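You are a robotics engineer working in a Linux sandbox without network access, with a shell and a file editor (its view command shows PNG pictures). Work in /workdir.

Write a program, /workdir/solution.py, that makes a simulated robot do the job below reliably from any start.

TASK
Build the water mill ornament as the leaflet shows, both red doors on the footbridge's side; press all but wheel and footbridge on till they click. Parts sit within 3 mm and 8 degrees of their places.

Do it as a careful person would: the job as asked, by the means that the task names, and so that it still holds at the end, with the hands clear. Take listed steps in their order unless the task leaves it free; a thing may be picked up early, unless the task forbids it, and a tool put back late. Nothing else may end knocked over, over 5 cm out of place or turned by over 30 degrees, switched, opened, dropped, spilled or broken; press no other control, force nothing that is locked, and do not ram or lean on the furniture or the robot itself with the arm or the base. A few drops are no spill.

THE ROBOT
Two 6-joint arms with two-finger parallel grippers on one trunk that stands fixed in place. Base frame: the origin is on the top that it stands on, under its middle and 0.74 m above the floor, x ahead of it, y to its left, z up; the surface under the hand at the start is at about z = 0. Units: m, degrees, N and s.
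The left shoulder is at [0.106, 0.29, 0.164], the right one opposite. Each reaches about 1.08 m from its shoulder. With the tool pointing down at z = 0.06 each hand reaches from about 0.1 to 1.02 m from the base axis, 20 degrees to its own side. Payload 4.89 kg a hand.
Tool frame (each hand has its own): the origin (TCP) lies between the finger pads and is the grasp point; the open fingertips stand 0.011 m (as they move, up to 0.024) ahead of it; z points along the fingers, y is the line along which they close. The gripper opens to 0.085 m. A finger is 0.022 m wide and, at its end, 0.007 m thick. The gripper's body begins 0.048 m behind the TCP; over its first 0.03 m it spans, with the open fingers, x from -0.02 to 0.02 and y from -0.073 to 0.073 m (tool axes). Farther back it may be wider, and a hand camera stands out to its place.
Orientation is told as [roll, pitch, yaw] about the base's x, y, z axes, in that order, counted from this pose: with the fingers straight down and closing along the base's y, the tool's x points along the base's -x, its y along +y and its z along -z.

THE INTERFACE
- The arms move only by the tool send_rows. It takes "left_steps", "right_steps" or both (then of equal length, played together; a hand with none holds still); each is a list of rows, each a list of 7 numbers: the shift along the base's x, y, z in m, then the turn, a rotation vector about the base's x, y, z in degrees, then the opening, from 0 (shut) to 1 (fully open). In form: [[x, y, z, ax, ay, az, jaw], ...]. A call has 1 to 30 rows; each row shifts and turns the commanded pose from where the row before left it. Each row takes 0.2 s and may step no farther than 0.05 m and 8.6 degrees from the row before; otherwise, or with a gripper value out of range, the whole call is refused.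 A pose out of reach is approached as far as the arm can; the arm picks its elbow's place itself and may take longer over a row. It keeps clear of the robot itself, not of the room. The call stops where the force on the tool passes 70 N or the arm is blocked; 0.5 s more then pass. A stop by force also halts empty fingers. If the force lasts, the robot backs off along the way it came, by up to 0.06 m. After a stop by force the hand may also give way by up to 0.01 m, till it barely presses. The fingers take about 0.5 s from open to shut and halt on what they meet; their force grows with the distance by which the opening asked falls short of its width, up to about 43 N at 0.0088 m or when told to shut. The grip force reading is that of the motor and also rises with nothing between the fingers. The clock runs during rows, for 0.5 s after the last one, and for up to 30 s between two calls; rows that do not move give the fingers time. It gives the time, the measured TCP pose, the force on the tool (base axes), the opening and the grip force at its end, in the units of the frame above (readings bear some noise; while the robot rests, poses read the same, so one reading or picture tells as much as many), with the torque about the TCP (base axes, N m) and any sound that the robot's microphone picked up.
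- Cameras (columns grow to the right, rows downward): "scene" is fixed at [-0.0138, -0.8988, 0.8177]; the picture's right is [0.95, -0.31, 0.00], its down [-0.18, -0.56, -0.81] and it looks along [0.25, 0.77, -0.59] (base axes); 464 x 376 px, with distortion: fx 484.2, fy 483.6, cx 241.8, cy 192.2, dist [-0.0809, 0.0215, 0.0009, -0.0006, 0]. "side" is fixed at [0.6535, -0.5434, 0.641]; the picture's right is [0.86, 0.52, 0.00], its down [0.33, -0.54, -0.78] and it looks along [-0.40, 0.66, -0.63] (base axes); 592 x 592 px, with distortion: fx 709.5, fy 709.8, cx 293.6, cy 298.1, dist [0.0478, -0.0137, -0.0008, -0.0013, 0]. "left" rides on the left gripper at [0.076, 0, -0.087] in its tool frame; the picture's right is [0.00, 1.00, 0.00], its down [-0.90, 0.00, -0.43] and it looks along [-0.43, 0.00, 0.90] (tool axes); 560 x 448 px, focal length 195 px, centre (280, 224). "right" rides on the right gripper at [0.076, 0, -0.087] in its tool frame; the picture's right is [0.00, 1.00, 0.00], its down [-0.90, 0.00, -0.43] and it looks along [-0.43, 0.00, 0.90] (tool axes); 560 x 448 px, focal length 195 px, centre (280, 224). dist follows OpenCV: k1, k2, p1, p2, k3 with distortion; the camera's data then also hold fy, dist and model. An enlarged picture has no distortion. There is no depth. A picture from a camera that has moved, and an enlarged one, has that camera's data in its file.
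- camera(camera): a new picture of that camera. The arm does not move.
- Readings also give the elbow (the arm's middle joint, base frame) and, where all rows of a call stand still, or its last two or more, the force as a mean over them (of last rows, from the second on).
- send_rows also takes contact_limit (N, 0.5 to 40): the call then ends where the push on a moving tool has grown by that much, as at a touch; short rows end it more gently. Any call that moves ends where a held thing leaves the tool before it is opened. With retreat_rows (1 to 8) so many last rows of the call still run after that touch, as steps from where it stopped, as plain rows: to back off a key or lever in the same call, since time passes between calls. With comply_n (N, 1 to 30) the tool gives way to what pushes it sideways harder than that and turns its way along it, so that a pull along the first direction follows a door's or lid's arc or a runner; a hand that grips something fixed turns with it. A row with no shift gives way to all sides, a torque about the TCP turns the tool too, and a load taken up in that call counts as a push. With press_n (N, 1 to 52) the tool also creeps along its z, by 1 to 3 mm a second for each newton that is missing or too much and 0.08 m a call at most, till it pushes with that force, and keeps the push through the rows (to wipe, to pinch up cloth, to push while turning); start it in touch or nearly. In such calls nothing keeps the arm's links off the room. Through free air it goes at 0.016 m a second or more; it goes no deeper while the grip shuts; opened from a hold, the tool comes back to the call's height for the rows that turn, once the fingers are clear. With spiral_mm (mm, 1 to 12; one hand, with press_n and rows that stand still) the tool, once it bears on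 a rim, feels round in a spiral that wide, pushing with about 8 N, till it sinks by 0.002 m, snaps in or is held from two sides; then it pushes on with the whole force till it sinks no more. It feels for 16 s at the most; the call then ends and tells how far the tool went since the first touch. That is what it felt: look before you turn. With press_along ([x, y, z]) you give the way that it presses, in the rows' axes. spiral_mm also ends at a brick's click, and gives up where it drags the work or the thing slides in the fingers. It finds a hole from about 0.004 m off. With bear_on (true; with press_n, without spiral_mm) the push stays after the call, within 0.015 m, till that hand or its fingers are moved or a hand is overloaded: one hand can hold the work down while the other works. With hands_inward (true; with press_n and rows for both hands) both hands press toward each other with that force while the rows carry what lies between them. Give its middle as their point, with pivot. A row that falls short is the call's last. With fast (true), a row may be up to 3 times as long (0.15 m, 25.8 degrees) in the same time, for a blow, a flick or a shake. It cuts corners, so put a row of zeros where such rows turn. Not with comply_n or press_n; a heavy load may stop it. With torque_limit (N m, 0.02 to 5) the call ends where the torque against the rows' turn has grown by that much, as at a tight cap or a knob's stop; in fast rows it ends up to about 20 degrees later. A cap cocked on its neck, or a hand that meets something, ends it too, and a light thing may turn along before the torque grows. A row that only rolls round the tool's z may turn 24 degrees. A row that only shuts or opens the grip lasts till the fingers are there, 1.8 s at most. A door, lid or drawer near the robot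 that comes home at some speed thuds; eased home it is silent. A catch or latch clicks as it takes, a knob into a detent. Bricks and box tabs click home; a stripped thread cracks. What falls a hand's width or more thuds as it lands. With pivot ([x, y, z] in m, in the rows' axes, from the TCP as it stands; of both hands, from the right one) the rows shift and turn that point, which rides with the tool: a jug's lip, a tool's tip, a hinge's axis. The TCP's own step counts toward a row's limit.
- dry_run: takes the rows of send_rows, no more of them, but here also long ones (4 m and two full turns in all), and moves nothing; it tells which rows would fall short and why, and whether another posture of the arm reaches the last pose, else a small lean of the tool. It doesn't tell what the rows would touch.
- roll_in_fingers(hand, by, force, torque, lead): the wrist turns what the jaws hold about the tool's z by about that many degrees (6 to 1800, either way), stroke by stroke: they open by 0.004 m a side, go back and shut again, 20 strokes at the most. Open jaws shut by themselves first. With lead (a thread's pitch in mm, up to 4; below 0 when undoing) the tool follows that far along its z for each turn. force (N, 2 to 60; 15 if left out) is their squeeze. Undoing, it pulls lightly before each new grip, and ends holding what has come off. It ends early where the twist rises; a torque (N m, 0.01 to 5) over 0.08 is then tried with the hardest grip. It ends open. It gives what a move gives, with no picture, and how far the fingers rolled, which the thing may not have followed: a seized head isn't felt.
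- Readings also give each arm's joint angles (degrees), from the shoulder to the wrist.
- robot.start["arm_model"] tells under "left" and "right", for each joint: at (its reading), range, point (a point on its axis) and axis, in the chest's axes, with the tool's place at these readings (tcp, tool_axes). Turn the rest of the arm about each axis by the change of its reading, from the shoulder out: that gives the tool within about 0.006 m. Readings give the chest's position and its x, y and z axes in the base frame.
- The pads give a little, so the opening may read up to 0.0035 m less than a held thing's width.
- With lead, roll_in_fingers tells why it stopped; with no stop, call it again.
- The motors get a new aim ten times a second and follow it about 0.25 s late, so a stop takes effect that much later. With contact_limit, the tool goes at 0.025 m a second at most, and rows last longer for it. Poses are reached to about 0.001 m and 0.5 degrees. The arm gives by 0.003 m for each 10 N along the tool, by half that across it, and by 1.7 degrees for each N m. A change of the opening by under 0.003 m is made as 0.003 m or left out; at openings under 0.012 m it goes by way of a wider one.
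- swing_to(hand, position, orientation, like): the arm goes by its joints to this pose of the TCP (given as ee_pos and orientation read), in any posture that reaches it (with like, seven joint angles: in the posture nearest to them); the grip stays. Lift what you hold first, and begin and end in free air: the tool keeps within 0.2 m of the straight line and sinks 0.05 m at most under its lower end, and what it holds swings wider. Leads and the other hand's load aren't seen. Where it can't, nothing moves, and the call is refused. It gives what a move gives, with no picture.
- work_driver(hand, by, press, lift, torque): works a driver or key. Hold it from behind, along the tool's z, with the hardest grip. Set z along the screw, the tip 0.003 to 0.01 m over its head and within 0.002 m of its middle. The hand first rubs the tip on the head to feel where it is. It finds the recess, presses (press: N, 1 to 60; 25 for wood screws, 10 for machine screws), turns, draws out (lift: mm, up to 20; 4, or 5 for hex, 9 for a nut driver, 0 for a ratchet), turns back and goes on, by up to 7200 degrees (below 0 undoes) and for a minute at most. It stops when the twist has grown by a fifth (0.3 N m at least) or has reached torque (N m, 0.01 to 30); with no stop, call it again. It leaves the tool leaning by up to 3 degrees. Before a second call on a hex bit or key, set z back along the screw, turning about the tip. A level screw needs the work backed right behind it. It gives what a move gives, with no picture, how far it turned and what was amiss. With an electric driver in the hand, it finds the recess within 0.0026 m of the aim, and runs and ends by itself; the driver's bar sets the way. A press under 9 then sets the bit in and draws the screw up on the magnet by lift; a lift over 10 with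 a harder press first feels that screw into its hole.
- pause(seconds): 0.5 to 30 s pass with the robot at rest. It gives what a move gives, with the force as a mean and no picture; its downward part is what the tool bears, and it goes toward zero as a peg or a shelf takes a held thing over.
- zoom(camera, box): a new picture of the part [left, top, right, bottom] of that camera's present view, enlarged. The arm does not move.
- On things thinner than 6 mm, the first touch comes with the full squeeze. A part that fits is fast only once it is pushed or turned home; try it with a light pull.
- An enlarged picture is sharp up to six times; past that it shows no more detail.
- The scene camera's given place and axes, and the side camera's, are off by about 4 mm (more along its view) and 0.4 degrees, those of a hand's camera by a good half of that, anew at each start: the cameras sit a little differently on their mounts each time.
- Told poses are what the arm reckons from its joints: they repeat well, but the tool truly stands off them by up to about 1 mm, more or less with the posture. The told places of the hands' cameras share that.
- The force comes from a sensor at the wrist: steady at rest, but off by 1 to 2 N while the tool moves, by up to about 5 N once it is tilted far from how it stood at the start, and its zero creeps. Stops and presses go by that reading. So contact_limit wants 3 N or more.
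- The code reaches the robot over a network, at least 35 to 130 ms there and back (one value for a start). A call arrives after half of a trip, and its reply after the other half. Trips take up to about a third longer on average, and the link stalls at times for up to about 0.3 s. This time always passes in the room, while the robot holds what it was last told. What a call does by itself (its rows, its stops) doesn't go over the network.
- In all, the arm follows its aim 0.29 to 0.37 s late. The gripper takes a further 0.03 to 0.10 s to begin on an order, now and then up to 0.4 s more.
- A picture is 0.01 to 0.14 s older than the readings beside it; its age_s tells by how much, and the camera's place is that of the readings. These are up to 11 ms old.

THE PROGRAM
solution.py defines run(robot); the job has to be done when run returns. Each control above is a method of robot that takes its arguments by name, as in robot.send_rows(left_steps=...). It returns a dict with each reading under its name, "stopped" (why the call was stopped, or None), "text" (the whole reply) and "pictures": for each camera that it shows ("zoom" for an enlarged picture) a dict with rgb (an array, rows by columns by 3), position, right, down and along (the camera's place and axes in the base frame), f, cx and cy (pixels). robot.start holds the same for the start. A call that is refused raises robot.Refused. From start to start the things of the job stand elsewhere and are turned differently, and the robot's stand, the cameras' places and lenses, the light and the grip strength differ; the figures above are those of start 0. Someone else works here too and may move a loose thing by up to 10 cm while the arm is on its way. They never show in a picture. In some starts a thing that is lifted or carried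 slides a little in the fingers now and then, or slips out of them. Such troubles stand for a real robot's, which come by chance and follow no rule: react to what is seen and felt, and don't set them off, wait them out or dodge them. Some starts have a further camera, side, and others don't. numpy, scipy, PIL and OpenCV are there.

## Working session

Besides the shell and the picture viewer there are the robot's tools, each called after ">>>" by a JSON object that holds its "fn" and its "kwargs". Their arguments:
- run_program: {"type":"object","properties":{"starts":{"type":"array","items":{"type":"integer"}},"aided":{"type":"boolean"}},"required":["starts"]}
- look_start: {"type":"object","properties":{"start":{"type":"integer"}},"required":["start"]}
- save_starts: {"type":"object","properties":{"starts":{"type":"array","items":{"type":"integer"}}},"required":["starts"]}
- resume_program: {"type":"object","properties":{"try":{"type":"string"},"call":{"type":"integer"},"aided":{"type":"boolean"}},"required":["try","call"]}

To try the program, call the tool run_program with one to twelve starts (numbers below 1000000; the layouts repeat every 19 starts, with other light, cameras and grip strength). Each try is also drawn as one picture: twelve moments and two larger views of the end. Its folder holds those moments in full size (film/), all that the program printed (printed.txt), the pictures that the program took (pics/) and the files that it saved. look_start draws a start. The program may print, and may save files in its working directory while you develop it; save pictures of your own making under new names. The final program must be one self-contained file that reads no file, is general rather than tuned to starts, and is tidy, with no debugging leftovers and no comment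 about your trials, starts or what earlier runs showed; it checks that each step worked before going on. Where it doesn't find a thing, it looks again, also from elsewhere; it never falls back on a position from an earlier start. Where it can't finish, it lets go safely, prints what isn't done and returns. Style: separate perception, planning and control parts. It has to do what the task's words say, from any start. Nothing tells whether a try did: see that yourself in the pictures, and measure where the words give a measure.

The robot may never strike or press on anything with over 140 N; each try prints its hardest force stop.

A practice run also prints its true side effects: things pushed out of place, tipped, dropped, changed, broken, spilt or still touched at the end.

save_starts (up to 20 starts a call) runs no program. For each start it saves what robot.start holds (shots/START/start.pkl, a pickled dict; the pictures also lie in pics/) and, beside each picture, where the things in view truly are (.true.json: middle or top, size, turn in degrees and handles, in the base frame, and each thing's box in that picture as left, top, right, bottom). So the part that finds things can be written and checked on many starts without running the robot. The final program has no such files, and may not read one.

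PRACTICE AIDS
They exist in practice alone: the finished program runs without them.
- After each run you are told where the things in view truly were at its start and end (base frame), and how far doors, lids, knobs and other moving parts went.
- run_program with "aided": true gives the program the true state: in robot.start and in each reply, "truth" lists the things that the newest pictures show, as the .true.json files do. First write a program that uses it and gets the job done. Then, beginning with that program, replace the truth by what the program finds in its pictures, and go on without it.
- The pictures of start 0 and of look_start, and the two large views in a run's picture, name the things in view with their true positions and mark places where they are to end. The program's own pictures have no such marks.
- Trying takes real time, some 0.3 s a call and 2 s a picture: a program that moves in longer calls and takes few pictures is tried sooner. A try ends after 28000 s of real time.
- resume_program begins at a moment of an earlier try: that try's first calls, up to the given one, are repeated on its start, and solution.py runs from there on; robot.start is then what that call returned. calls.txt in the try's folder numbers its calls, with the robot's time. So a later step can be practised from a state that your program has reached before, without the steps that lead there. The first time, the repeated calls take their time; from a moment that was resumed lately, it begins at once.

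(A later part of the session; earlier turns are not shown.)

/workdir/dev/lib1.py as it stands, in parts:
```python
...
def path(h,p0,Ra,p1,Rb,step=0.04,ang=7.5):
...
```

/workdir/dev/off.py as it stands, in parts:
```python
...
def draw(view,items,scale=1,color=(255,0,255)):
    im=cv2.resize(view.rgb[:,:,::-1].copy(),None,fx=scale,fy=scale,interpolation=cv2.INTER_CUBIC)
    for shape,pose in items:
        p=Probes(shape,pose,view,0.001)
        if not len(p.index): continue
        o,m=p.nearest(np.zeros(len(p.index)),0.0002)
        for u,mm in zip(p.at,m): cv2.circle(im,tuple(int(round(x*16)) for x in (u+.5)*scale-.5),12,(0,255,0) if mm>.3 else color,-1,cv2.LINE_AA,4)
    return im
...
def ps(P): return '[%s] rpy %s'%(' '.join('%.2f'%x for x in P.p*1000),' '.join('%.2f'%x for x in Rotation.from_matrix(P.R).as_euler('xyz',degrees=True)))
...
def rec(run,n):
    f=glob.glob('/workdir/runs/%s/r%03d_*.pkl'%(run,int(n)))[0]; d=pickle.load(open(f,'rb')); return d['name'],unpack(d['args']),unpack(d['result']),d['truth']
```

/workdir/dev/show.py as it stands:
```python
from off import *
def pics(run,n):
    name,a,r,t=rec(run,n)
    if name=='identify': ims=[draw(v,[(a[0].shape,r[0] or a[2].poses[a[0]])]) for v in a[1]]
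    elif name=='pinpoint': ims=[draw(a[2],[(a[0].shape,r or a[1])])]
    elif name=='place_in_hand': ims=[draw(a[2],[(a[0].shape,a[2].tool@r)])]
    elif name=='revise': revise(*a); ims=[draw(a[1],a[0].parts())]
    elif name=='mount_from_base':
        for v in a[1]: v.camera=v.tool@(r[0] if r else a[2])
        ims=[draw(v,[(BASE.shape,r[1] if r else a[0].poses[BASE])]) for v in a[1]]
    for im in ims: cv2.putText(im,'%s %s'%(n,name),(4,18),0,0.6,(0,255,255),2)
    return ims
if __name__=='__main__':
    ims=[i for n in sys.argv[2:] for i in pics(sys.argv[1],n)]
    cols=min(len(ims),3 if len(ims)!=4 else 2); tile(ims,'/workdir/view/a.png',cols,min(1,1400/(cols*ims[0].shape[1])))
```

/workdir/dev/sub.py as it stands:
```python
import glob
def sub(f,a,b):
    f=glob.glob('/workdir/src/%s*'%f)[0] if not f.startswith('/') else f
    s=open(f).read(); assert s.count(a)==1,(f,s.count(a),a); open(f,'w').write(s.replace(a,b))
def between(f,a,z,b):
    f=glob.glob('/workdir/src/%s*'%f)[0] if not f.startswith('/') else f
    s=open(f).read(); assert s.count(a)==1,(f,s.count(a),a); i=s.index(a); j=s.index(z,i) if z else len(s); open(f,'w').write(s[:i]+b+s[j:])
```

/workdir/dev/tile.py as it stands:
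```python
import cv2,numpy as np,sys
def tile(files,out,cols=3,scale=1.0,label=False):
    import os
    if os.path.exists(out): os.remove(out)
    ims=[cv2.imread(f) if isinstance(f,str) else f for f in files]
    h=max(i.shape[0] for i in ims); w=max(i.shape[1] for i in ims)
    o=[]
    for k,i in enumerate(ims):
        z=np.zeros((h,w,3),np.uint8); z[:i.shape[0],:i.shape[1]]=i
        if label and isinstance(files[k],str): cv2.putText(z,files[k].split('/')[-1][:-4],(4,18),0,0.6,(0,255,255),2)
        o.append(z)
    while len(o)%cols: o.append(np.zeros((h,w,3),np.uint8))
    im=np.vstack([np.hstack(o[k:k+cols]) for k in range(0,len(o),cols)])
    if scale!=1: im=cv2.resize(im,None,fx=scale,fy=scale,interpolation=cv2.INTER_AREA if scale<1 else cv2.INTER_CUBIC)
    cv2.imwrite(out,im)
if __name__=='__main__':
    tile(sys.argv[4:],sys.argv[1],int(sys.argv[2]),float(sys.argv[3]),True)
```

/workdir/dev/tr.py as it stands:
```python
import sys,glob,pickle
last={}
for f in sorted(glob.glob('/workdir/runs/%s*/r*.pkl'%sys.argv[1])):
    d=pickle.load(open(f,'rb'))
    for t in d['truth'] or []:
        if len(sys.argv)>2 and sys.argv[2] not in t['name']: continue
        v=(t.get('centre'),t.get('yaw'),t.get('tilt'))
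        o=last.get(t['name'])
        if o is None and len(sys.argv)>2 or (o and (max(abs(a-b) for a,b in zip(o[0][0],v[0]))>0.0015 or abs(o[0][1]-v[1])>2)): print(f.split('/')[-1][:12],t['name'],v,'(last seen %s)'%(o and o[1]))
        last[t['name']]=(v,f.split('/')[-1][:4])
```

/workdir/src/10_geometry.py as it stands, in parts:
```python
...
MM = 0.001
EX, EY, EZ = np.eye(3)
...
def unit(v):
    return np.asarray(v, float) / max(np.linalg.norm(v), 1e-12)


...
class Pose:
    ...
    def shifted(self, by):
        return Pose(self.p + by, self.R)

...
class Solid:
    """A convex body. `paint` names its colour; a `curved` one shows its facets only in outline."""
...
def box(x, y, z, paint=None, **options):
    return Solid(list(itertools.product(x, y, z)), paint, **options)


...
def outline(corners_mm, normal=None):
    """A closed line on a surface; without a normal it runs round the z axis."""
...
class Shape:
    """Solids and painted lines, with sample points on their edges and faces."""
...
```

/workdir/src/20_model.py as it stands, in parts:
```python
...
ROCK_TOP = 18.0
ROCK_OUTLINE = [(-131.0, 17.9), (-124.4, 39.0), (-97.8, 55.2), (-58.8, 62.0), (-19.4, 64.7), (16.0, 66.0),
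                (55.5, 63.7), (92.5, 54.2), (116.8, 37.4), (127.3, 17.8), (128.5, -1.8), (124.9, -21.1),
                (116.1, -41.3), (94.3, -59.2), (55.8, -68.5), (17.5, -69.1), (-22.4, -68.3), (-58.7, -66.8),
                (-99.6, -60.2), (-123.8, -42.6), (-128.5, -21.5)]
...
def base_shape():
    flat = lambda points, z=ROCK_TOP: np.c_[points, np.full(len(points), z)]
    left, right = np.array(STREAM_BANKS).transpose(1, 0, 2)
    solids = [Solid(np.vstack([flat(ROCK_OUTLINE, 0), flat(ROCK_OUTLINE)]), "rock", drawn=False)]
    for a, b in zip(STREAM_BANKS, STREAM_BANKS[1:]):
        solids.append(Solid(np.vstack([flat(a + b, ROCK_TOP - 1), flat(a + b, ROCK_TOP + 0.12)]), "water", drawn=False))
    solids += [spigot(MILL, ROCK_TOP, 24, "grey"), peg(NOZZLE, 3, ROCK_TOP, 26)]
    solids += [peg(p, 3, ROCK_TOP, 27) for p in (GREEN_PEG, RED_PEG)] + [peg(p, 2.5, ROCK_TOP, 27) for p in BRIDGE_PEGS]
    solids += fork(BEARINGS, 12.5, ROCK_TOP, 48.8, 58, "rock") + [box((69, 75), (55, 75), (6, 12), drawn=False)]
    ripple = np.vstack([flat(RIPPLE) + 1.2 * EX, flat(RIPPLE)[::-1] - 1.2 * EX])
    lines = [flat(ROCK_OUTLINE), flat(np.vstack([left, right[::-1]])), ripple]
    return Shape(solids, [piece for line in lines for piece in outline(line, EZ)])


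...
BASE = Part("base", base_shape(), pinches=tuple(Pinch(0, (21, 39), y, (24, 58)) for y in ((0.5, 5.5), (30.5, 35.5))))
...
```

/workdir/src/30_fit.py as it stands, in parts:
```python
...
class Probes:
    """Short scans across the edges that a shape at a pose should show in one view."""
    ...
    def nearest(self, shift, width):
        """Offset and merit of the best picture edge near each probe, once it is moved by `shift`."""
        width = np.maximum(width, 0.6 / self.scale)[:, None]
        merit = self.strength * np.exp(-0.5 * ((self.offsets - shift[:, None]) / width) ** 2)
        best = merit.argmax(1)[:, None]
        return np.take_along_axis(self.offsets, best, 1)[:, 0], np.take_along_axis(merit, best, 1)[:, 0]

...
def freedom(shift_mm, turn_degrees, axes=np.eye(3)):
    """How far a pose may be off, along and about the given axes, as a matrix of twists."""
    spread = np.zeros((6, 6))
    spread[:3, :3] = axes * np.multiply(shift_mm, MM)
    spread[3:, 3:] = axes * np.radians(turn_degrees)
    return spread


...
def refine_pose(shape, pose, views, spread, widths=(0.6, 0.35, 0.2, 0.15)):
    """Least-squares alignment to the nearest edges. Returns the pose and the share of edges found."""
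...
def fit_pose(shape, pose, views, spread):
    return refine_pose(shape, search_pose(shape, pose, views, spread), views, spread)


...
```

View /workdir/view/a.png

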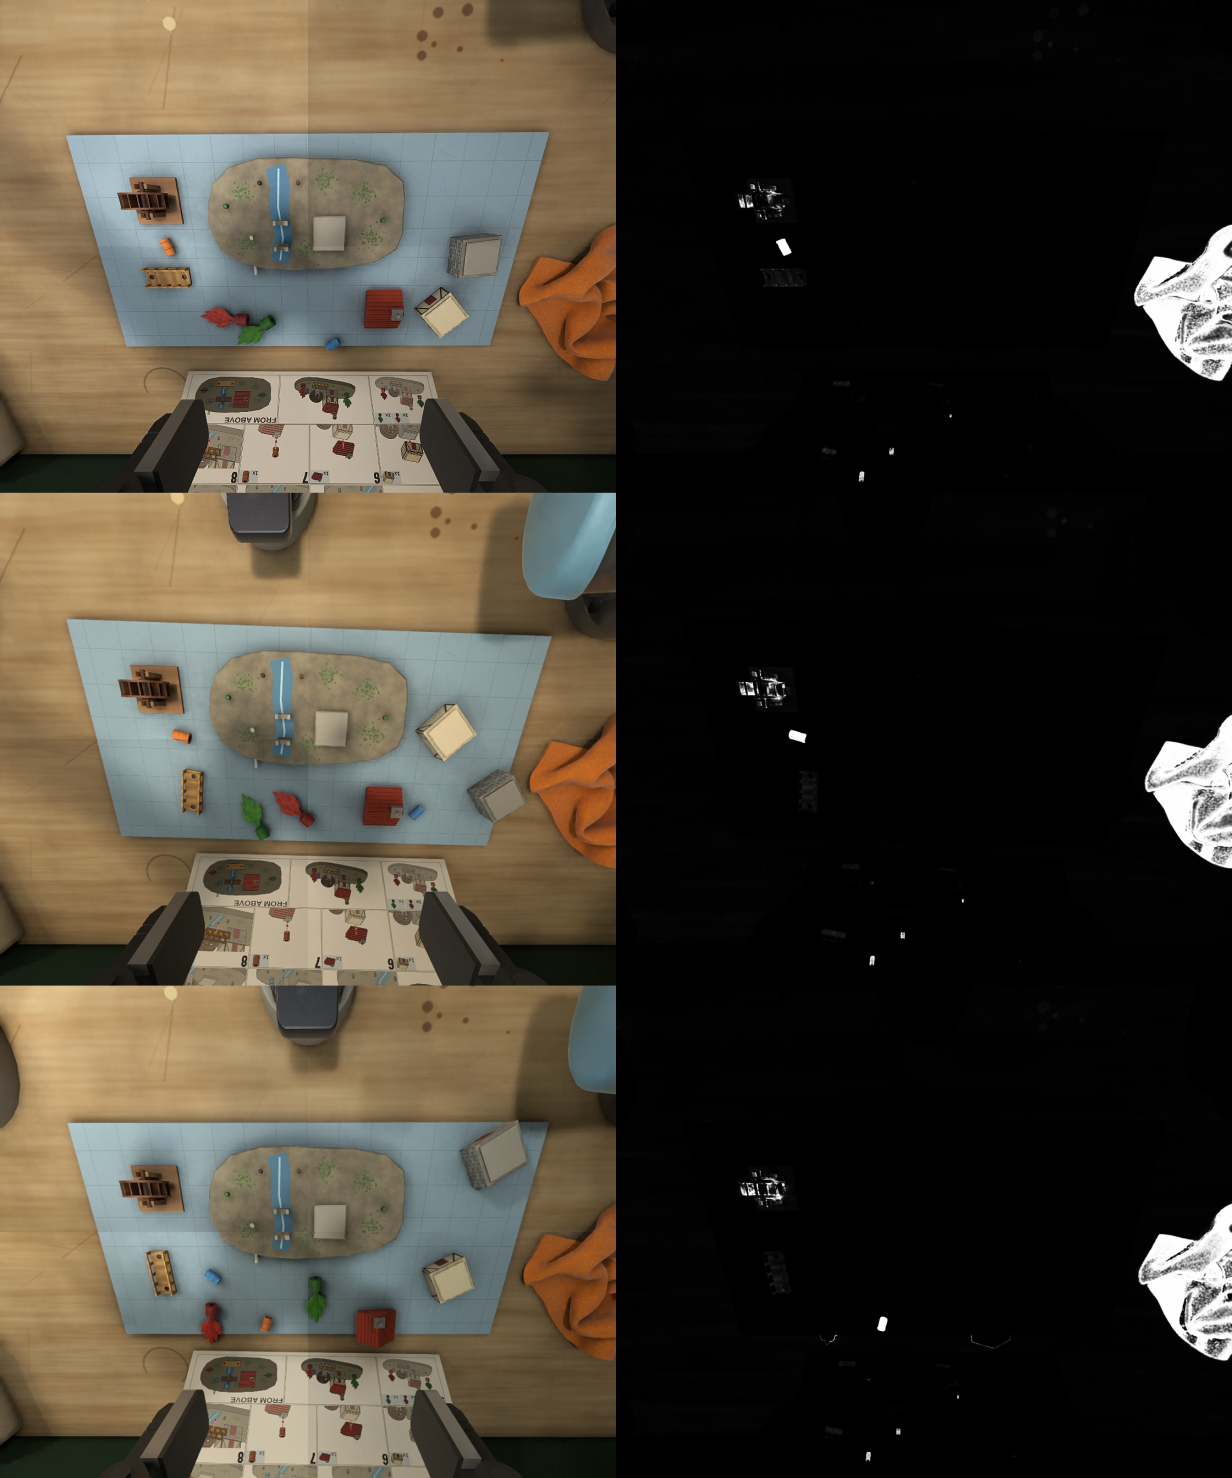

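```bash
cd /workdir/dev; OMP_NUM_THREADS=1 python3 show.py 016_start2 12 14 20 27; grep -h "pinpoint base" ../runs/01[456]*/log.txt | cut -c1-150
```

```text
78/180 #14 pinpoint base d[0.8 -1.5 0.4|-0.3 -0.2 0.1] sh0.36 ag0.52 T-err[ 5.6 -0.   0.4] tilt0 yaw-90.0 0.2s
89/196 #16 pinpoint base d[0.4 -0.0 0.3|-0.2 -0.2 -0.1] sh0.35 ag0.53 T-err[4.9 0.  0.7] tilt0 yaw-90.0 0.2s
128/259 #24 pinpoint base d[-0.8 1.4 -0.3|0.4 0.3 0.1] sh0.53 ag0.67 T-err[4.2 0.3 0.4] tilt0 yaw-90.0 0.2s
167/349 #33 pinpoint base d[0.6 -0.2 0.0|0.1 -0.1 0.1] sh0.52 ag0.63 T-err[4.8 0.1 0.4] tilt0 yaw-90.0 0.2s
173/300 #48 pinpoint base d[-0.9 -0.1 -0.3|-0.1 0.2 0.1] sh0.38 ag0.55 T-err[ 4.6  0.  -0.3] tilt0 yaw-90.0 0.2s
208/358 #54 pinpoint base d[0.9 -0.1 -0.1|-0.2 0.0 -0.1] sh0.41 ag0.54 T-err[ 4.5  0.  -0.1] tilt0 yaw-90.0 0.2s
244/422 #61 pinpoint base d[0.5 0.1 0.0|0.0 -0.2 0.1] sh0.34 ag0.56 T-err[4.9 0.2 0. ] tilt0 yaw-90.0 0.2s
253/434 #63 pinpoint base d[0.2 0.1 0.5|0.1 -0.3 0.0] sh0.34 ag0.53 T-err[5.  0.3 0.5] tilt0 yaw-90.0 0.1s
263/446 #65 pinpoint base d[0.2 -0.2 0.3|0.1 -0.2 -0.1] sh0.32 ag0.53 T-err[5.1 0.1 0.3] tilt0 yaw-90.0 0.1s
71/148 #12 pinpoint base d[1.3 -1.4 2.0|0.6 -0.2 0.1] sh0.41 ag0.58 T-err[ 6.1 -0.4  2. ] tilt0 yaw-90.0 0.2s
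93/180 #14 pinpoint base d[0.4 -0.0 1.9|0.5 -0.4 -0.0] sh0.42 ag0.56 T-err[ 5.3 -1.7  2. ] tilt0 yaw-90.0 0.1s
134/251 #20 pinpoint base d[-1.0 2.0 0.2|0.2 -0.0 -0.1] sh0.52 ag0.67 T-err[4.4 0.2 0.2] tilt0 yaw-90.0 0.2s
171/324 #27 pinpoint base d[0.2 0.7 -0.5|0.8 -0.4 -0.1] sh0.55 ag0.62 T-err[ 4.4  0.5 -0.4] tilt0 yaw-90.0 0.1s
225/417 #35 pinpoint base d[0.0 0.3 0.7|0.5 0.1 0.1] sh0.52 ag0.67 T-err[4.4 0.6 0.7] tilt0 yaw-90.0 0.1s
278/521 #43 pinpoint base d[0.2 0.4 0.2|0.3 0.1 -0.1] sh0.46 ag0.60 T-err[4.6 0.8 0.2] tilt0 yaw-90.0 0.2s
90/179 #13 pinpoint base d[-0.5 -0.2 -0.1|-0.3 0.0 -0.1] sh0.48 ag0.61 T-err[ 4.   0.2 -0.1] tilt0 yaw-92.0 0.1s
122/230 #19 pinpoint base d[0.5 -0.4 0.3|-0.3 -0.2 -0.1] sh0.46 ag0.47 T-err[ 4.3 -0.   0.3] tilt0 yaw-92.0 0.2s
161/307 #26 pinpoint base d[0.3 0.7 -0.6|0.4 -0.3 -0.2] sh0.50 ag0.62 T-err[ 4.5  0.5 -0.6] tilt0 yaw-92.0 0.1s
215/408 #34 pinpoint base d[0.7 0.5 0.2|0.1 0.4 0.2] sh0.52 ag0.64 T-err[5.4 0.9 0.1] tilt0 yaw-92.0 0.1s
253/469 #40 pinpoint base d[-0.0 -0.5 -0.1|-0.0 -0.1 -0.2] sh0.40 ag0.55 T-err[ 5.3  0.4 -0.1] tilt0 yaw-92.0 0.2s
```

View /workdir/view/a.png

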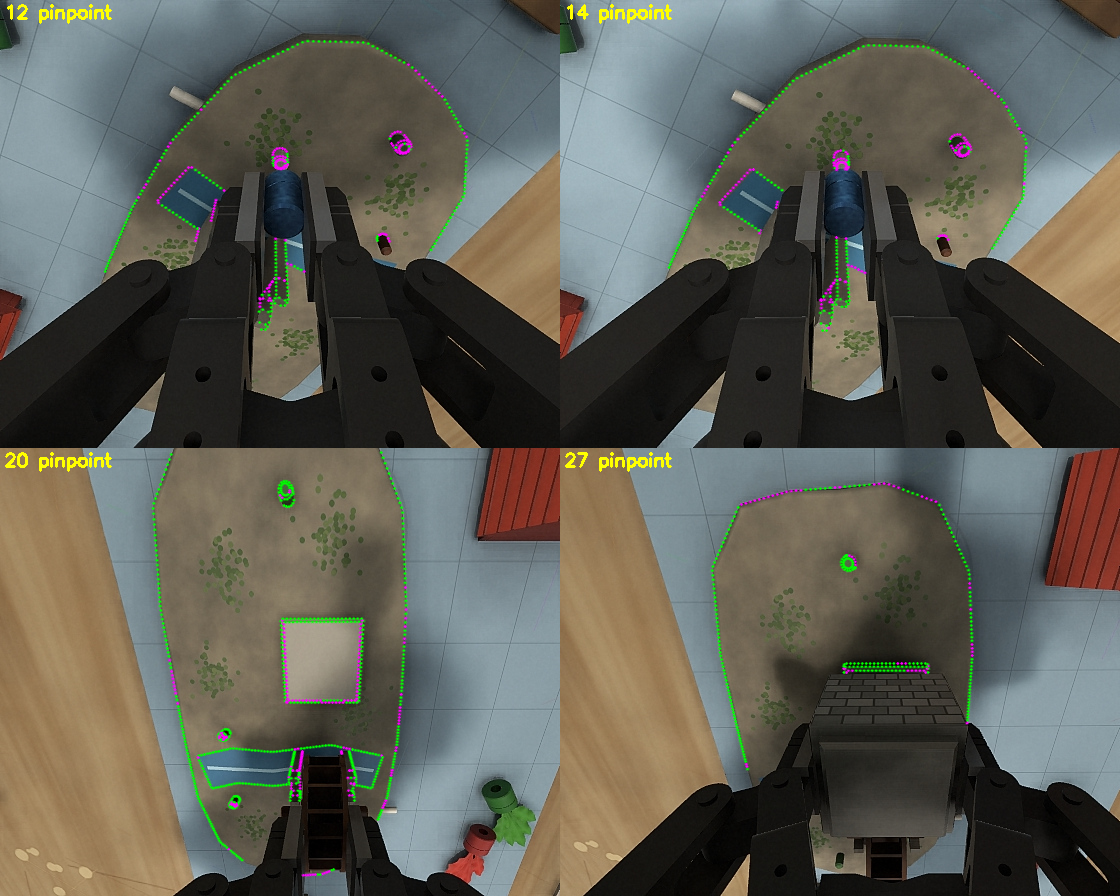

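```bash
cd /workdir/dev; cat > g2.py <<'E'
from off import *
name,a,r,t=rec('016_start2',12)
part,P,v=a
ims=[]
for Q in (P,r):
    im=draw(v,[(BASE.shape,Q)],scale=3); ims.append(np.clip(im[60:900,300:1500]*1.5,0,255).astype(np.uint8))
tile(ims,'/workdir/view/a.png',1,0.9)
print(refine_pose(BASE.shape,P,[v],freedom((0.7,0.7,0.3),(0.1,0.1,0.3))))
Q,s=refine_pose(BASE.shape,P,[v],freedom((0.7,0.7,0.3),(0.1,0.1,0.3))); print(ps(P),ps(Q),ps(r))
E
OMP_NUM_THREADS=1 python3 g2.py
```

```text
(<off.Pose object at 0x7f7771ba63f0>, 0.405390643052254)
[305.96 51.07 9.00] rpy -0.02 0.11 -90.10 [306.17 50.84 9.40] rpy 0.02 0.17 -89.99 [307.23 49.70 11.00] rpy 0.19 0.66 -89.96
```

View /workdir/view/a.png

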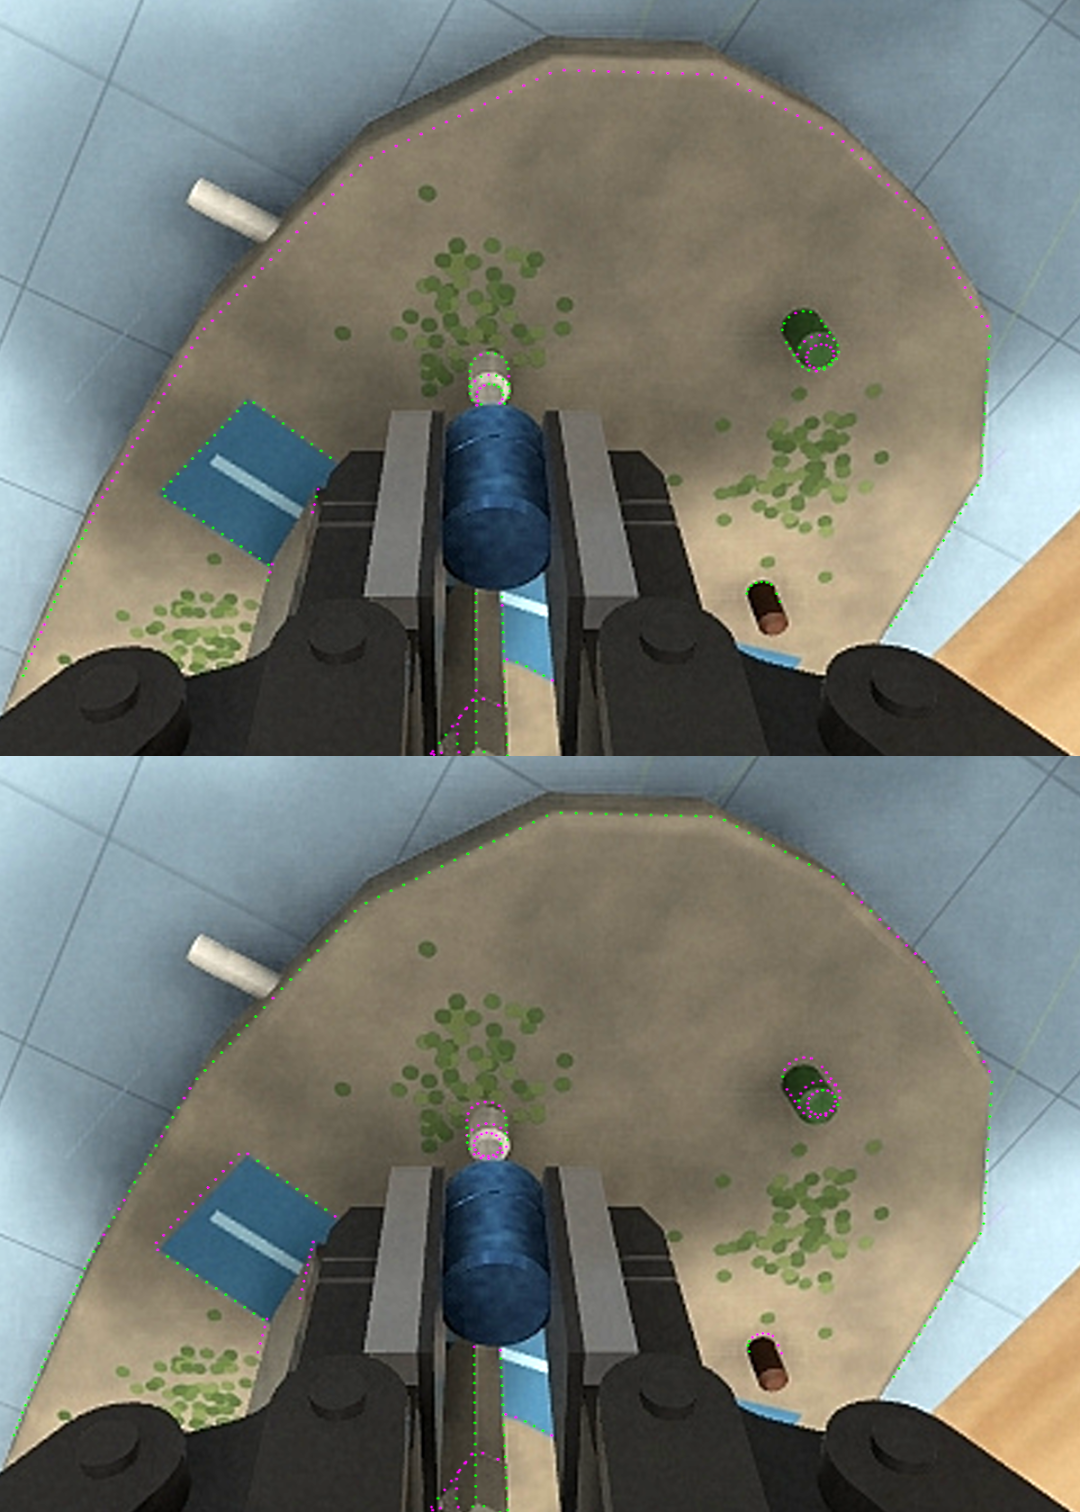

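```bash
cd /workdir/dev; cat > g3.py <<'E'
from off import *
data=[]
for run in ('014_start2','015_start2','016_start2','016_start27','016_start18'):
    for f in sorted(glob.glob('/workdir/runs/%s/r*_mount_from_base.pkl'%run)):
        name,a,r,t=rec(run,os.path.basename(f)[1:4])
        if r:
            for v in a[1]:
                v.camera=v.tool@r[0]; data.append((v,r[1]))
print([x for x in t if 'base' in x['name']], len(data))
O=np.array(ROCK_OUTLINE)
class L:
    def __init__(s,pts): 
        s.sh=Shape([box((0,.1),(0,.1),(0,.1),drawn=False)],outline(pts,EZ))
res={}
zs=np.arange(0,18.1,1.0); ss=np.arange(0.98,1.1,0.005)
M=np.zeros((len(zs),len(ss)))
for i,z in enumerate(zs):
    for j,s in enumerate(ss):
        sh=L(np.c_[O*s,np.full(len(O),z)]).sh
        tot=0
        for v,P in data[::2]:
            p=Probes(sh,P,v,0.001,skip=3)
            if len(p.index): tot+=p.nearest(np.zeros(len(p.index)),0.00025)[1].sum()
        M[i,j]=tot
print('   ',' '.join('%4d'%(s*1000-1000) for s in ss))
for z,row in zip(zs,M): print('%3d'%z,' '.join('%4d'%x for x in row))
E
OMP_NUM_THREADS=1 python3 g3.py
```

```text
[{'name': 'ornament rock base', 'centre': [0.22, -0.001, 0.038], 'size': [0.262, 0.137, 0.058], 'yaw': -90.0, 'tilt': 0, 'foot_top_z': [0.009, 0.067]}] 20
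     -20  -15  -10   -5    0    4   10   15   20   25   30   35   40   45   50   55   60   65   70   75   80   85   90   95  100
  0    2    5    5    7    7   14   29   56   82   93   93  119  139   87   48   37   50   34   49   85   71   69   53   48   43
  1    4    9    7    7    9   14   34   63   90   96   92  128  130   76   42   46   37   46   83   76   75   55   46   46   46
  2    7   11    7    7    8   18   41   71  100   90   99  142  113   63   41   43   39   79   76   83   58   44   46   42   31
  3    6    9    6    6   10   23   50   78   98   88  113  142   96   51   49   36   68   77   88   63   48   48   38   33   60
  4    9   10    5    7   13   29   55   84   99   89  131  137   83   57   43   62   75   92   67   54   51   36   42   76   86
  5    8    5    5    6   15   32   60   92   96   97  144  121   77   67   54   81   86   71   62   53   37   58   89   98  122
  6    6    4    4    7   16   39   68   98   93  109  153  111   88   53   80   89   71   67   57   44   77  100  120  159  182
  7    3    3    5    8   21   46   76  100   95  118  153  121   70   74   87   77   71   63   58   97  117  147  186  171  109
  8    4    4    5    9   25   51   86  105   99  136  169  112   73   87   77   74   71   87  122  143  175  179  136   72   31
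  9    3    3    5   10   30   59   97  107  102  170  173   94   89   80   76   74  115  154  172  184  149   87   46   22   14
 10    2    2    4   13   36   68  112   99  120  211  150  101   81   76   92  147  184  197  167  102   53   29   21   12   11
 11    2    3    5   17   44   80  116   95  171  221  146   91   87  121  178  203  192  127   62   33   22   19   16   13   14
 12    1    2    6   23   51  101  116  121  221  235  126  104  159  201  202  160   87   42   23   19   20   19   18   19   21
 13    1    3    9   29   64  124  128  169  296  205  158  187  201  171  110   63   32   19   17   20   23   23   25   28   32
 14    2    4   12   37   92  145  143  283  313  233  208  175  116   66   44   32   22   18   21   27   29   32   36   35   30
 15    2    4   18   59  135  170  263  374  324  223  133   65   40   34   31   24   20   22   30   36   41   39   33   26   15
 16    2    7   35  111  187  281  417  364  235   92   37   26   26   30   29   25   26   32   42   46   38   27   20   13    8
 17    5   23   95  197  315  454  331  226   90   26   18   22   28   33   32   33   38   43   44   35   26   18   10    8   10
 18   28   85  210  332  452  278  173  130   43   15   17   28   35   38   42   43   41   37   31   24   17   11    8    9   13
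```

```bash
cd /workdir/dev; cat > g4.py <<'E'
from off import *
data=[]
for run in ('014_start2','015_start2','016_start2','016_start27','016_start18'):
    for f in sorted(glob.glob('/workdir/runs/%s/r*.pkl'%run)):
        if 'mount' in f:
            name,a,r,t=rec(run,os.path.basename(f)[1:4])
            if r: B=r[1]
        if 'pinpoint' in f or 'identify' in f:
            name,a,r,t=rec(run,os.path.basename(f)[1:4])
            if a[0] is BASE and name=='pinpoint': data.append((a[2],B))
            if name=='identify' and a[0].name in('stone storey','wheel','roof','timbered storey'): data+=[(v,B) for v in a[1]]
print(len(data))
O=np.array(ROCK_OUTLINE)
zs=np.arange(0,18.1,1.0); ss=np.arange(0.98,1.06,0.004)
M=np.zeros((len(zs),len(ss)))
def lines(pts):
    pts=pts*MM; out=[]
    for a,b in zip(pts,np.roll(pts,-1,0)):
        n=unit(np.cross(b-a,EZ)); n=n*np.sign(n@a); out.append((a,b,n,n,False))
    return out
for i,z in enumerate(zs):
    for j,s in enumerate(ss):
        sh=Shape([box((0,.1),(0,.1),(0,.1),drawn=False)],lines(np.c_[O*s,np.full(len(O),z)]),spacing=5)
        tot=0
        for v,P in data:
            v.screens=v.screens[:1]
            p=Probes(sh,P,v,0.001)
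            if len(p.index): tot+=p.nearest(np.zeros(len(p.index)),0.00025)[1].sum()
        M[i,j]=tot
print('   ',' '.join('%4d'%round(s*1000-1000) for s in ss))
for z,row in zip(zs,M): print('%3d'%z,' '.join('%4d'%x for x in row))
E
OMP_NUM_THREADS=1 python3 g4.py
```

```text
89
     -20  -16  -12   -8   -4    0    4    8   12   16   20   24   28   32   36   40   44   48   52   56   60
  0   23   35   35   25   19   14    8   15   26   34   29   12   12    9    9    9   11   11    7    4    2
  1   13   32   35   28   16   18   13   11   23   29   29   26   15    8    7    8   10   14   10    5    2
  2    7   25   35   30   20   11   17   14   18   27   31   23   20   19    8    7    7   13   14    8    4
  3    3   12   33   34   23   15    9   13   18   28   30   28   18   17   22   10    8    8   15   10    7
  4    4    6   22   37   27   15   12    8   10   21   34   30   25   16   16   21   13    7   11   15    7
  5    3    4   12   33   32   19   10    8    7   10   23   41   27   20   14   14   17   17    9   16   11
  6    5    2    6   22   38   25   14    7    5    7   13   24   37   27   16   11   14   14   16   14   18
  7    9    4    3   11   34   33   18    9    6    6   10   19   27   36   25   17   12   11   11   12   20
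  8   10    8    3    5   22   38   25   12    6    5    6   14   21   27   29   21   19   12    7   10   17
  9    4   10    7    3   11   35   33   18    9    5    6   10   16   24   28   24   20   20   15    7    8
 10    4    5   10    6    5   21   38   24   12    6    4    7   10   19   26   24   18   18   21   16    8
 11   10    5    4   11    6   11   33   34   18    9    5    4    8   13   24   24   19   16   18   19   14
 12   13   10    7    6   11    9   22   39   24   12    6    4    6   10   18   25   20   17   16   17   17
 13    6   12   11    9    6   12   14   33   34   16   11    6    4    7   12   21   24   15   16   14   15
 14    4    6   11   12   11    8   13   23   38   25   12    7    4    5    8   17   26   17   11   18   14
 15    5    5    6   10   11   10   10   16   37   33   18   10    6    5    6   11   21   22   10   10   15
 16    4    5    4    6   10   11   10   15   29   40   25   13    8    4    5    6   16   23   15    9   11
 17    2    4    5    4    6    9    9   10   23   42   34   18   10    6    6    5   10   20   21    9    7
 18    1    3    4    4    4    8    9    7   11   35   48   26   13    8    6    6    7   16   22   14    7
```

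```bash
cd /workdir; sed -n '95,200p' runs/016_start18/log.txt | cut -c1-200; cd dev; python3 tr.py 016_start18 stone 2>&1 | tail -20
```

```text
237/411    shut 0.05 37.5 F [-0.3 -0.3  1.2]
241/422    feel False off [-0.13 -0.02  1.52] F [-0.4 -0.2  3.5] 
243/422 #60 place_in_hand stone storey d[0.0 0.0 0.0|0.0 0.0 0.0] sh0.05 ag0.08 T-err[ 0.3 -0.2 22. ] tilt0 yaw-90.0 0.1s
244/422 #61 pinpoint base d[0.5 0.1 0.0|0.0 -0.2 0.1] sh0.34 ag0.56 T-err[4.9 0.2 0. ] tilt0 yaw-90.0 0.2s
246/425    feel True off [-0.18 -0.27 14.92] F [-0.7  0.2  1.6] 
250/434    feel True off [0.36 0.32 2.02] F [0.  0.2 1.8] 
252/434 #62 place_in_hand stone storey d[0.0 0.0 0.0|0.0 0.0 0.0] sh0.06 ag0.18 T-err[ 0.1  0.3 22.5] tilt0 yaw-90.0 0.1s
253/434 #63 pinpoint base d[0.2 0.1 0.5|0.1 -0.3 0.0] sh0.34 ag0.53 T-err[5.  0.3 0.5] tilt0 yaw-90.0 0.1s
255/436    feel True off [-0.28 -0.33 14.53] F [-0.3  0.2  2.4] 
260/446    feel False off [ 0.12 -0.17  1.72] F [-0.7  1.   3.4] 
262/446 #64 place_in_hand stone storey d[0.0 0.0 0.0|0.0 0.0 0.0] sh0.06 ag0.13 T-err[-0.1 -0.1 22.2] tilt0 yaw-90.0 0.1s
263/446 #65 pinpoint base d[0.2 -0.2 0.3|0.1 -0.2 -0.1] sh0.32 ag0.53 T-err[5.1 0.1 0.3] tilt0 yaw-90.0 0.1s
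265/449    feel True off [-0.07  0.   14.83] F [-0.5  0.5  2.2] 
265/449 SETBACK the stone storey does not go onto its seat @ insert < carry_out < g < make_move < build_in
270/454 #66 revise  0.2s
270/454 #67 revise chimney pot:moved [257.1 346.9 5.8|85.1 37.7 74.9] T-err[-125.1  410.6   -9.4] tilt88 yaw-113.0 1.1s
270/454 END cpu 57
r001_revise. air stone ([0.317, -0.141, 0.016], 142.0, 90) (last seen None)
r001_revise. stone mill storey ([0.164, 0.229, 0.032], -59.0, 0) (last seen None)
r009_place_i air stone ([0.311, -0.139, 0.041], 75.0, 0) (last seen r008)
r010_identif air stone ([0.311, -0.139, 0.02], 75.0, 0) (last seen r009)
r047_place_i air stone ([0.245, -0.073, 0.06], 71.0, 0) (last seen r046)
r049_revise. air stone ([0.244, -0.074, 0.038], 73.0, 0) (last seen r048)
r060_place_i stone mill storey ([0.24, 0.03, 0.051], -90.0, 0) (last seen r059)
r066_revise. stone mill storey ([0.28, 0.001, 0.345], 0.0, 7) (last seen r065)
```

```bash
cd /workdir/dev; cat > g5.py <<'E'
from off import *
cal=[]; pins=[]
for run in ('014_start2','015_start2','016_start2','016_start27','016_start18'):
    for f in sorted(glob.glob('/workdir/runs/%s/r*.pkl'%run)):
        if 'mount' in f:
            name,a,r,t=rec(run,os.path.basename(f)[1:4])
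            if r:
                B=r[1]
                for v in a[1]: v.camera=v.tool@r[0]; cal.append((v,B))
        if 'pinpoint' in f:
            name,a,r,t=rec(run,os.path.basename(f)[1:4])
            if a[0] is BASE: pins.append((a[2],B))
O=np.array(ROCK_OUTLINE)
def shape(st,zb,sw,sf):
    rock=Solid(np.vstack([np.c_[O*s,np.full(len(O),z)] for s,z in ((st,18),(sw,zb),(sf,0))]),'rock',curved=True)
    n=len(O)
    return Shape([rock]+BASE.shape.solids[1:],BASE.shape.lines[n:])
inner=Shape(BASE.shape.solids,BASE.shape.lines[len(O):])
data=[(v,refine_pose(inner,P,[v],freedom((0.5,0.5,0.3),(0.1,0.1,0.15)))[0]) for v,P in cal[::2]+pins]
def score(sh):
    tot=0
    for v,P in data:
        p=Probes(sh,P,v,0.001,skip=2)
        if len(p.index): tot+=p.weights@p.nearest(np.zeros(len(p.index)),0.0002)[1]
    return tot
print('old',score(BASE.shape),'inner',score(inner))
for st in (0.97,0.98,0.99,1.0):
    for zb in (14,15,16,17):
        print(st,zb,[int(score(shape(st,zb,sw,1.016))) for sw in (1.005,1.01,1.015,1.02)],flush=True)
E
OMP_NUM_THREADS=1 python3 g5.py
```

```text
old 4138.948243590533 inner 2882.436177584918
0.97 14 [3440, 3498, 3795, 3943]
0.97 15 [3498, 3918, 4195, 3976]
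0.97 16 [3885, 4449, 4087, 3524]
0.97 17 [4422, 3957, 3504, 3132]
0.98 14 [3430, 3542, 3758, 3863]
0.98 15 [3504, 3886, 4222, 4041]
0.98 16 [3946, 4565, 4167, 3608]
0.98 17 [4513, 4061, 3522, 3132]
0.99 14 [3866, 3928, 4170, 4192]
0.99 15 [3893, 4244, 4369, 4190]
0.99 16 [4123, 4717, 4621, 4121]
0.99 17 [5060, 4475, 3921, 3542]
1.0 14 [4266, 4423, 4608, 4635]
1.0 15 [4361, 4552, 4670, 4495]
1.0 16 [4422, 4731, 4679, 4475]
1.0 17 [4678, 4906, 4762, 4095]
```

```bash
cd /workdir/dev; cat >> g5.py <<'E'
E
sed -i 's/^for st in (0.97.*/for st in (0.985,0.99,0.995):/; s/for zb in (14,15,16,17)/for zb in (16.5,17,17.5)/; s/for sw in (1.005,1.01,1.015,1.02)/for sw in (1.0,1.003,1.006,1.009)/' g5.py; cat >> g5.py <<'E'
print([int(score(shape(0.99,17,1.005,sf))) for sf in (1.0,1.005,1.01,1.015,1.02,1.025)])
E
OMP_NUM_THREADS=1 python3 g5.py
cat > g6.py <<'E'
from off import *
np.set_printoptions(precision=2)
for run in ('016_start2','016_start27','016_start18'):
    for f in sorted(glob.glob('/workdir/runs/%s/r*_identify.pkl'%run)):
        n=os.path.basename(f)[1:4]; name,a,r,t=rec(run,n)
        part,views,sc=a
        if r[0] is None or part.name=='chimney pot' or len(views)>2 and int(n)%3: continue
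        P=r[0]
        if P(part.shape.corners)[:,2].min()>0.013: continue
        P=P.shifted((0.009-P(part.shape.corners)[:,2].min())*EZ)
        fits=[fit_pose(part.shape,P,[v],freedom((1,1,0.01),(0.02,0.02,1))) for v in views]
        mean=np.mean([q(part.shape.middle) for q,_ in fits],0)
        print(run,n,part.name,' | '.join('%s sh%.2f cam%s'%(((q(part.shape.middle)-mean)@v.tool.R)[:2]*1000,s,np.round((mean-v.camera.p)@v.tool.R*1000)) for (q,s),v in zip(fits,views)))
E
OMP_NUM_THREADS=1 python3 g6.py
```

```text
old 4138.948243590533 inner 2882.436177584918
0.985 16.5 [3741, 4188, 4687, 4723]
0.985 17 [4236, 4611, 4628, 4301]
0.985 17.5 [4454, 4313, 4023, 3707]
0.99 16.5 [3954, 4152, 4739, 4987]
0.99 17 [4226, 4898, 5035, 4614]
0.99 17.5 [4771, 4713, 4351, 3707]
0.995 16.5 [4199, 4328, 4757, 4932]
0.995 17 [4285, 4690, 5156, 5101]
0.995 17.5 [4840, 5316, 4776, 4361]
[5015, 5020, 5066, 5069, 5036, 5025]
016_start2 004 air stone [-0.29 -0.1 ] sh0.71 cam[-37. 124. 250.] | [ 0.09 -0.29] sh0.63 cam[-127.  -34.  250.]
016_start2 007 air stone [-0.03 -0.45] sh0.67 cam[-85. -99. 250.] | [-0.2  0.4] sh0.73 cam[ 22. 130. 248.]
016_start2 009 air stone [ 0.   -0.34] sh0.67 cam[-85. -99. 250.] | [-0.21  0.53] sh0.72 cam[ 22. 130. 248.] | [ 0.   -0.09] sh0.59 cam[-128.   22.  250.] | [-0.15 -0.04] sh0.64 cam[ -22. -129.  250.]
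016_start2 024 stone storey [-0.24  0.05] sh0.48 cam[-90.  92. 251.] | [ 0.07 -0.23] sh0.52 cam[ -36. -126.  251.]
016_start2 032 timbered storey [ 0.47 -0.01] sh0.63 cam[ -53. -120.  249.] | [-0.41 -0.23] sh0.50 cam[-15. 129. 248.]
016_start2 040 roof [-0.03  0.06] sh0.40 cam[-129.   23.  250.] | [-0.04 -0.06] sh0.43 cam[  44. -121.  250.]
016_start27 004 air stone [ 0.35 -0.11] sh0.71 cam[  1. 130. 251.] | [-0.25  0.27] sh0.62 cam[ -65. -113.  250.]
016_start27 007 air stone [0.02 0.57] sh0.52 cam[-97. -89. 250.] | [ 0.26 -0.5 ] sh0.74 cam[ 39. 125. 250.]
016_start27 010 air stone [-0.09  0.17] sh0.60 cam[ -82. -100.  250.] | [ 0.17 -0.11] sh0.72 cam[ 23. 128. 250.]
016_start27 023 stone storey [ 0.34 -0.13] sh0.57 cam[-26. 126. 250.] | [0.13 0.34] sh0.60 cam[-127.  -27.  249.]
016_start27 031 timbered storey [ 0.2  -0.11] sh0.50 cam[-14. 130. 250.] | [-0.2   0.11] sh0.55 cam[  14. -128.  251.]
016_start27 037 roof [0.22 0.39] sh0.52 cam[-99.  81. 250.] | [-0.39 -0.23] sh0.51 cam[  47. -120.  251.]
016_start18 004 air stone [0.14 0.38] sh0.57 cam[-130.    1.  251.] | [ 0.38 -0.14] sh0.59 cam[  4. 131. 250.]
016_start18 010 air stone [-0.46  0.3 ] sh0.53 cam[ -84. -100.  250.] | [ 0.55 -0.03] sh0.59 cam[ 22. 129. 250.]
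016_start18 012 air stone [-0.43  0.23] sh0.53 cam[ -84. -100.  250.] | [ 0.57 -0.07] sh0.58 cam[ 22. 130. 250.] | [0.16 0.72] sh0.48 cam[-128.   22.  250.] | [-0.67 -0.1 ] sh0.61 cam[  46. -122.  249.]
016_start18 015 air stone [-0.88  0.02] sh0.57 cam[  12. -131.  249.] | [ 0.88 -0.01] sh0.61 cam[-10. 128. 250.]
016_start18 020 air stone [-0.91 -0.27] sh0.57 cam[  21. -129.  251.] | [0.91 0.27] sh0.56 cam[-20. 126. 252.]
016_start18 021 air stone [-0.84 -0.48] sh0.55 cam[  21. -129.  251.] | [0.96 0.06] sh0.57 cam[-20. 126. 252.] | [-0.12  0.42] sh0.49 cam[-128.  -20.  250.]
016_start18 025 air stone [-0.85 -0.23] sh0.58 cam[  30. -127.  250.] | [0.85 0.23] sh0.53 cam[-26. 126. 250.]
016_start18 027 air stone [-0.71 -0.13] sh0.60 cam[  30. -127.  250.] | [0.99 0.34] sh0.54 cam[-27. 126. 250.] | [-0.01  0.22] sh0.50 cam[-127.  -27.  250.] | [ 0.24 -0.46] sh0.57 cam[ 44. 124. 251.]
016_start18 030 air stone [-0.8   0.03] sh0.57 cam[  15. -131.  250.] | [ 0.8  -0.03] sh0.57 cam[-11. 128. 250.]
016_start18 035 air stone [-0.78 -0.18] sh0.59 cam[   9. -131.  250.] | [0.78 0.18] sh0.59 cam[ -8. 128. 251.]
016_start18 036 air stone [-0.84 -0.39] sh0.57 cam[   9. -131.  250.] | [ 0.69 -0.03] sh0.57 cam[ -8. 128. 251.] | [0.15 0.41] sh0.46 cam[-129.   -8.  248.]
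016_start18 040 air stone [-0.67  0.09] sh0.55 cam[ -12. -132.  248.] | [ 0.67 -0.09] sh0.55 cam[ 12. 129. 251.]
016_start18 042 air stone [-0.77  0.16] sh0.54 cam[ -12. -132.  248.] | [ 0.6  -0.01] sh0.56 cam[ 12. 129. 251.] | [0.12 0.62] sh0.47 cam[-128.   12.  248.] | [-0.64 -0.43] sh0.61 cam[  53. -120.  249.]
016_start18 045 air stone [-0.6   0.22] sh0.56 cam[ -20. -129.  251.] | [ 0.6  -0.22] sh0.59 cam[ 21. 127. 249.]
016_start18 058 stone storey [0.66 0.25] sh0.36 cam[-40. 125. 249.] | [-0.66 -0.25] sh0.50 cam[  42. -121.  249.]
```

```bash
cd /workdir/dev; python3 - <<'E'
from sub import *
sub('20','''    solids = [Solid(np.vstack([flat(ROCK_OUTLINE, 0), flat(ROCK_OUTLINE)]), "rock", drawn=False)]
''','''    levels = ((1.012, 0), (1.006, ROCK_TOP - 0.9), (0.995, ROCK_TOP))
    solids = [Solid(np.vstack([flat(np.multiply(ROCK_OUTLINE, scale), z) for scale, z in levels]), "rock", curved=True)]
''')
sub('20','lines = [flat(ROCK_OUTLINE), flat(np.vstack([left, right[::-1]])), ripple]','lines = [flat(np.vstack([left, right[::-1]])), ripple]')
E
OMP_NUM_THREADS=1 python3 show.py 016_start2 36 44 21
```

```text
(no output)
```

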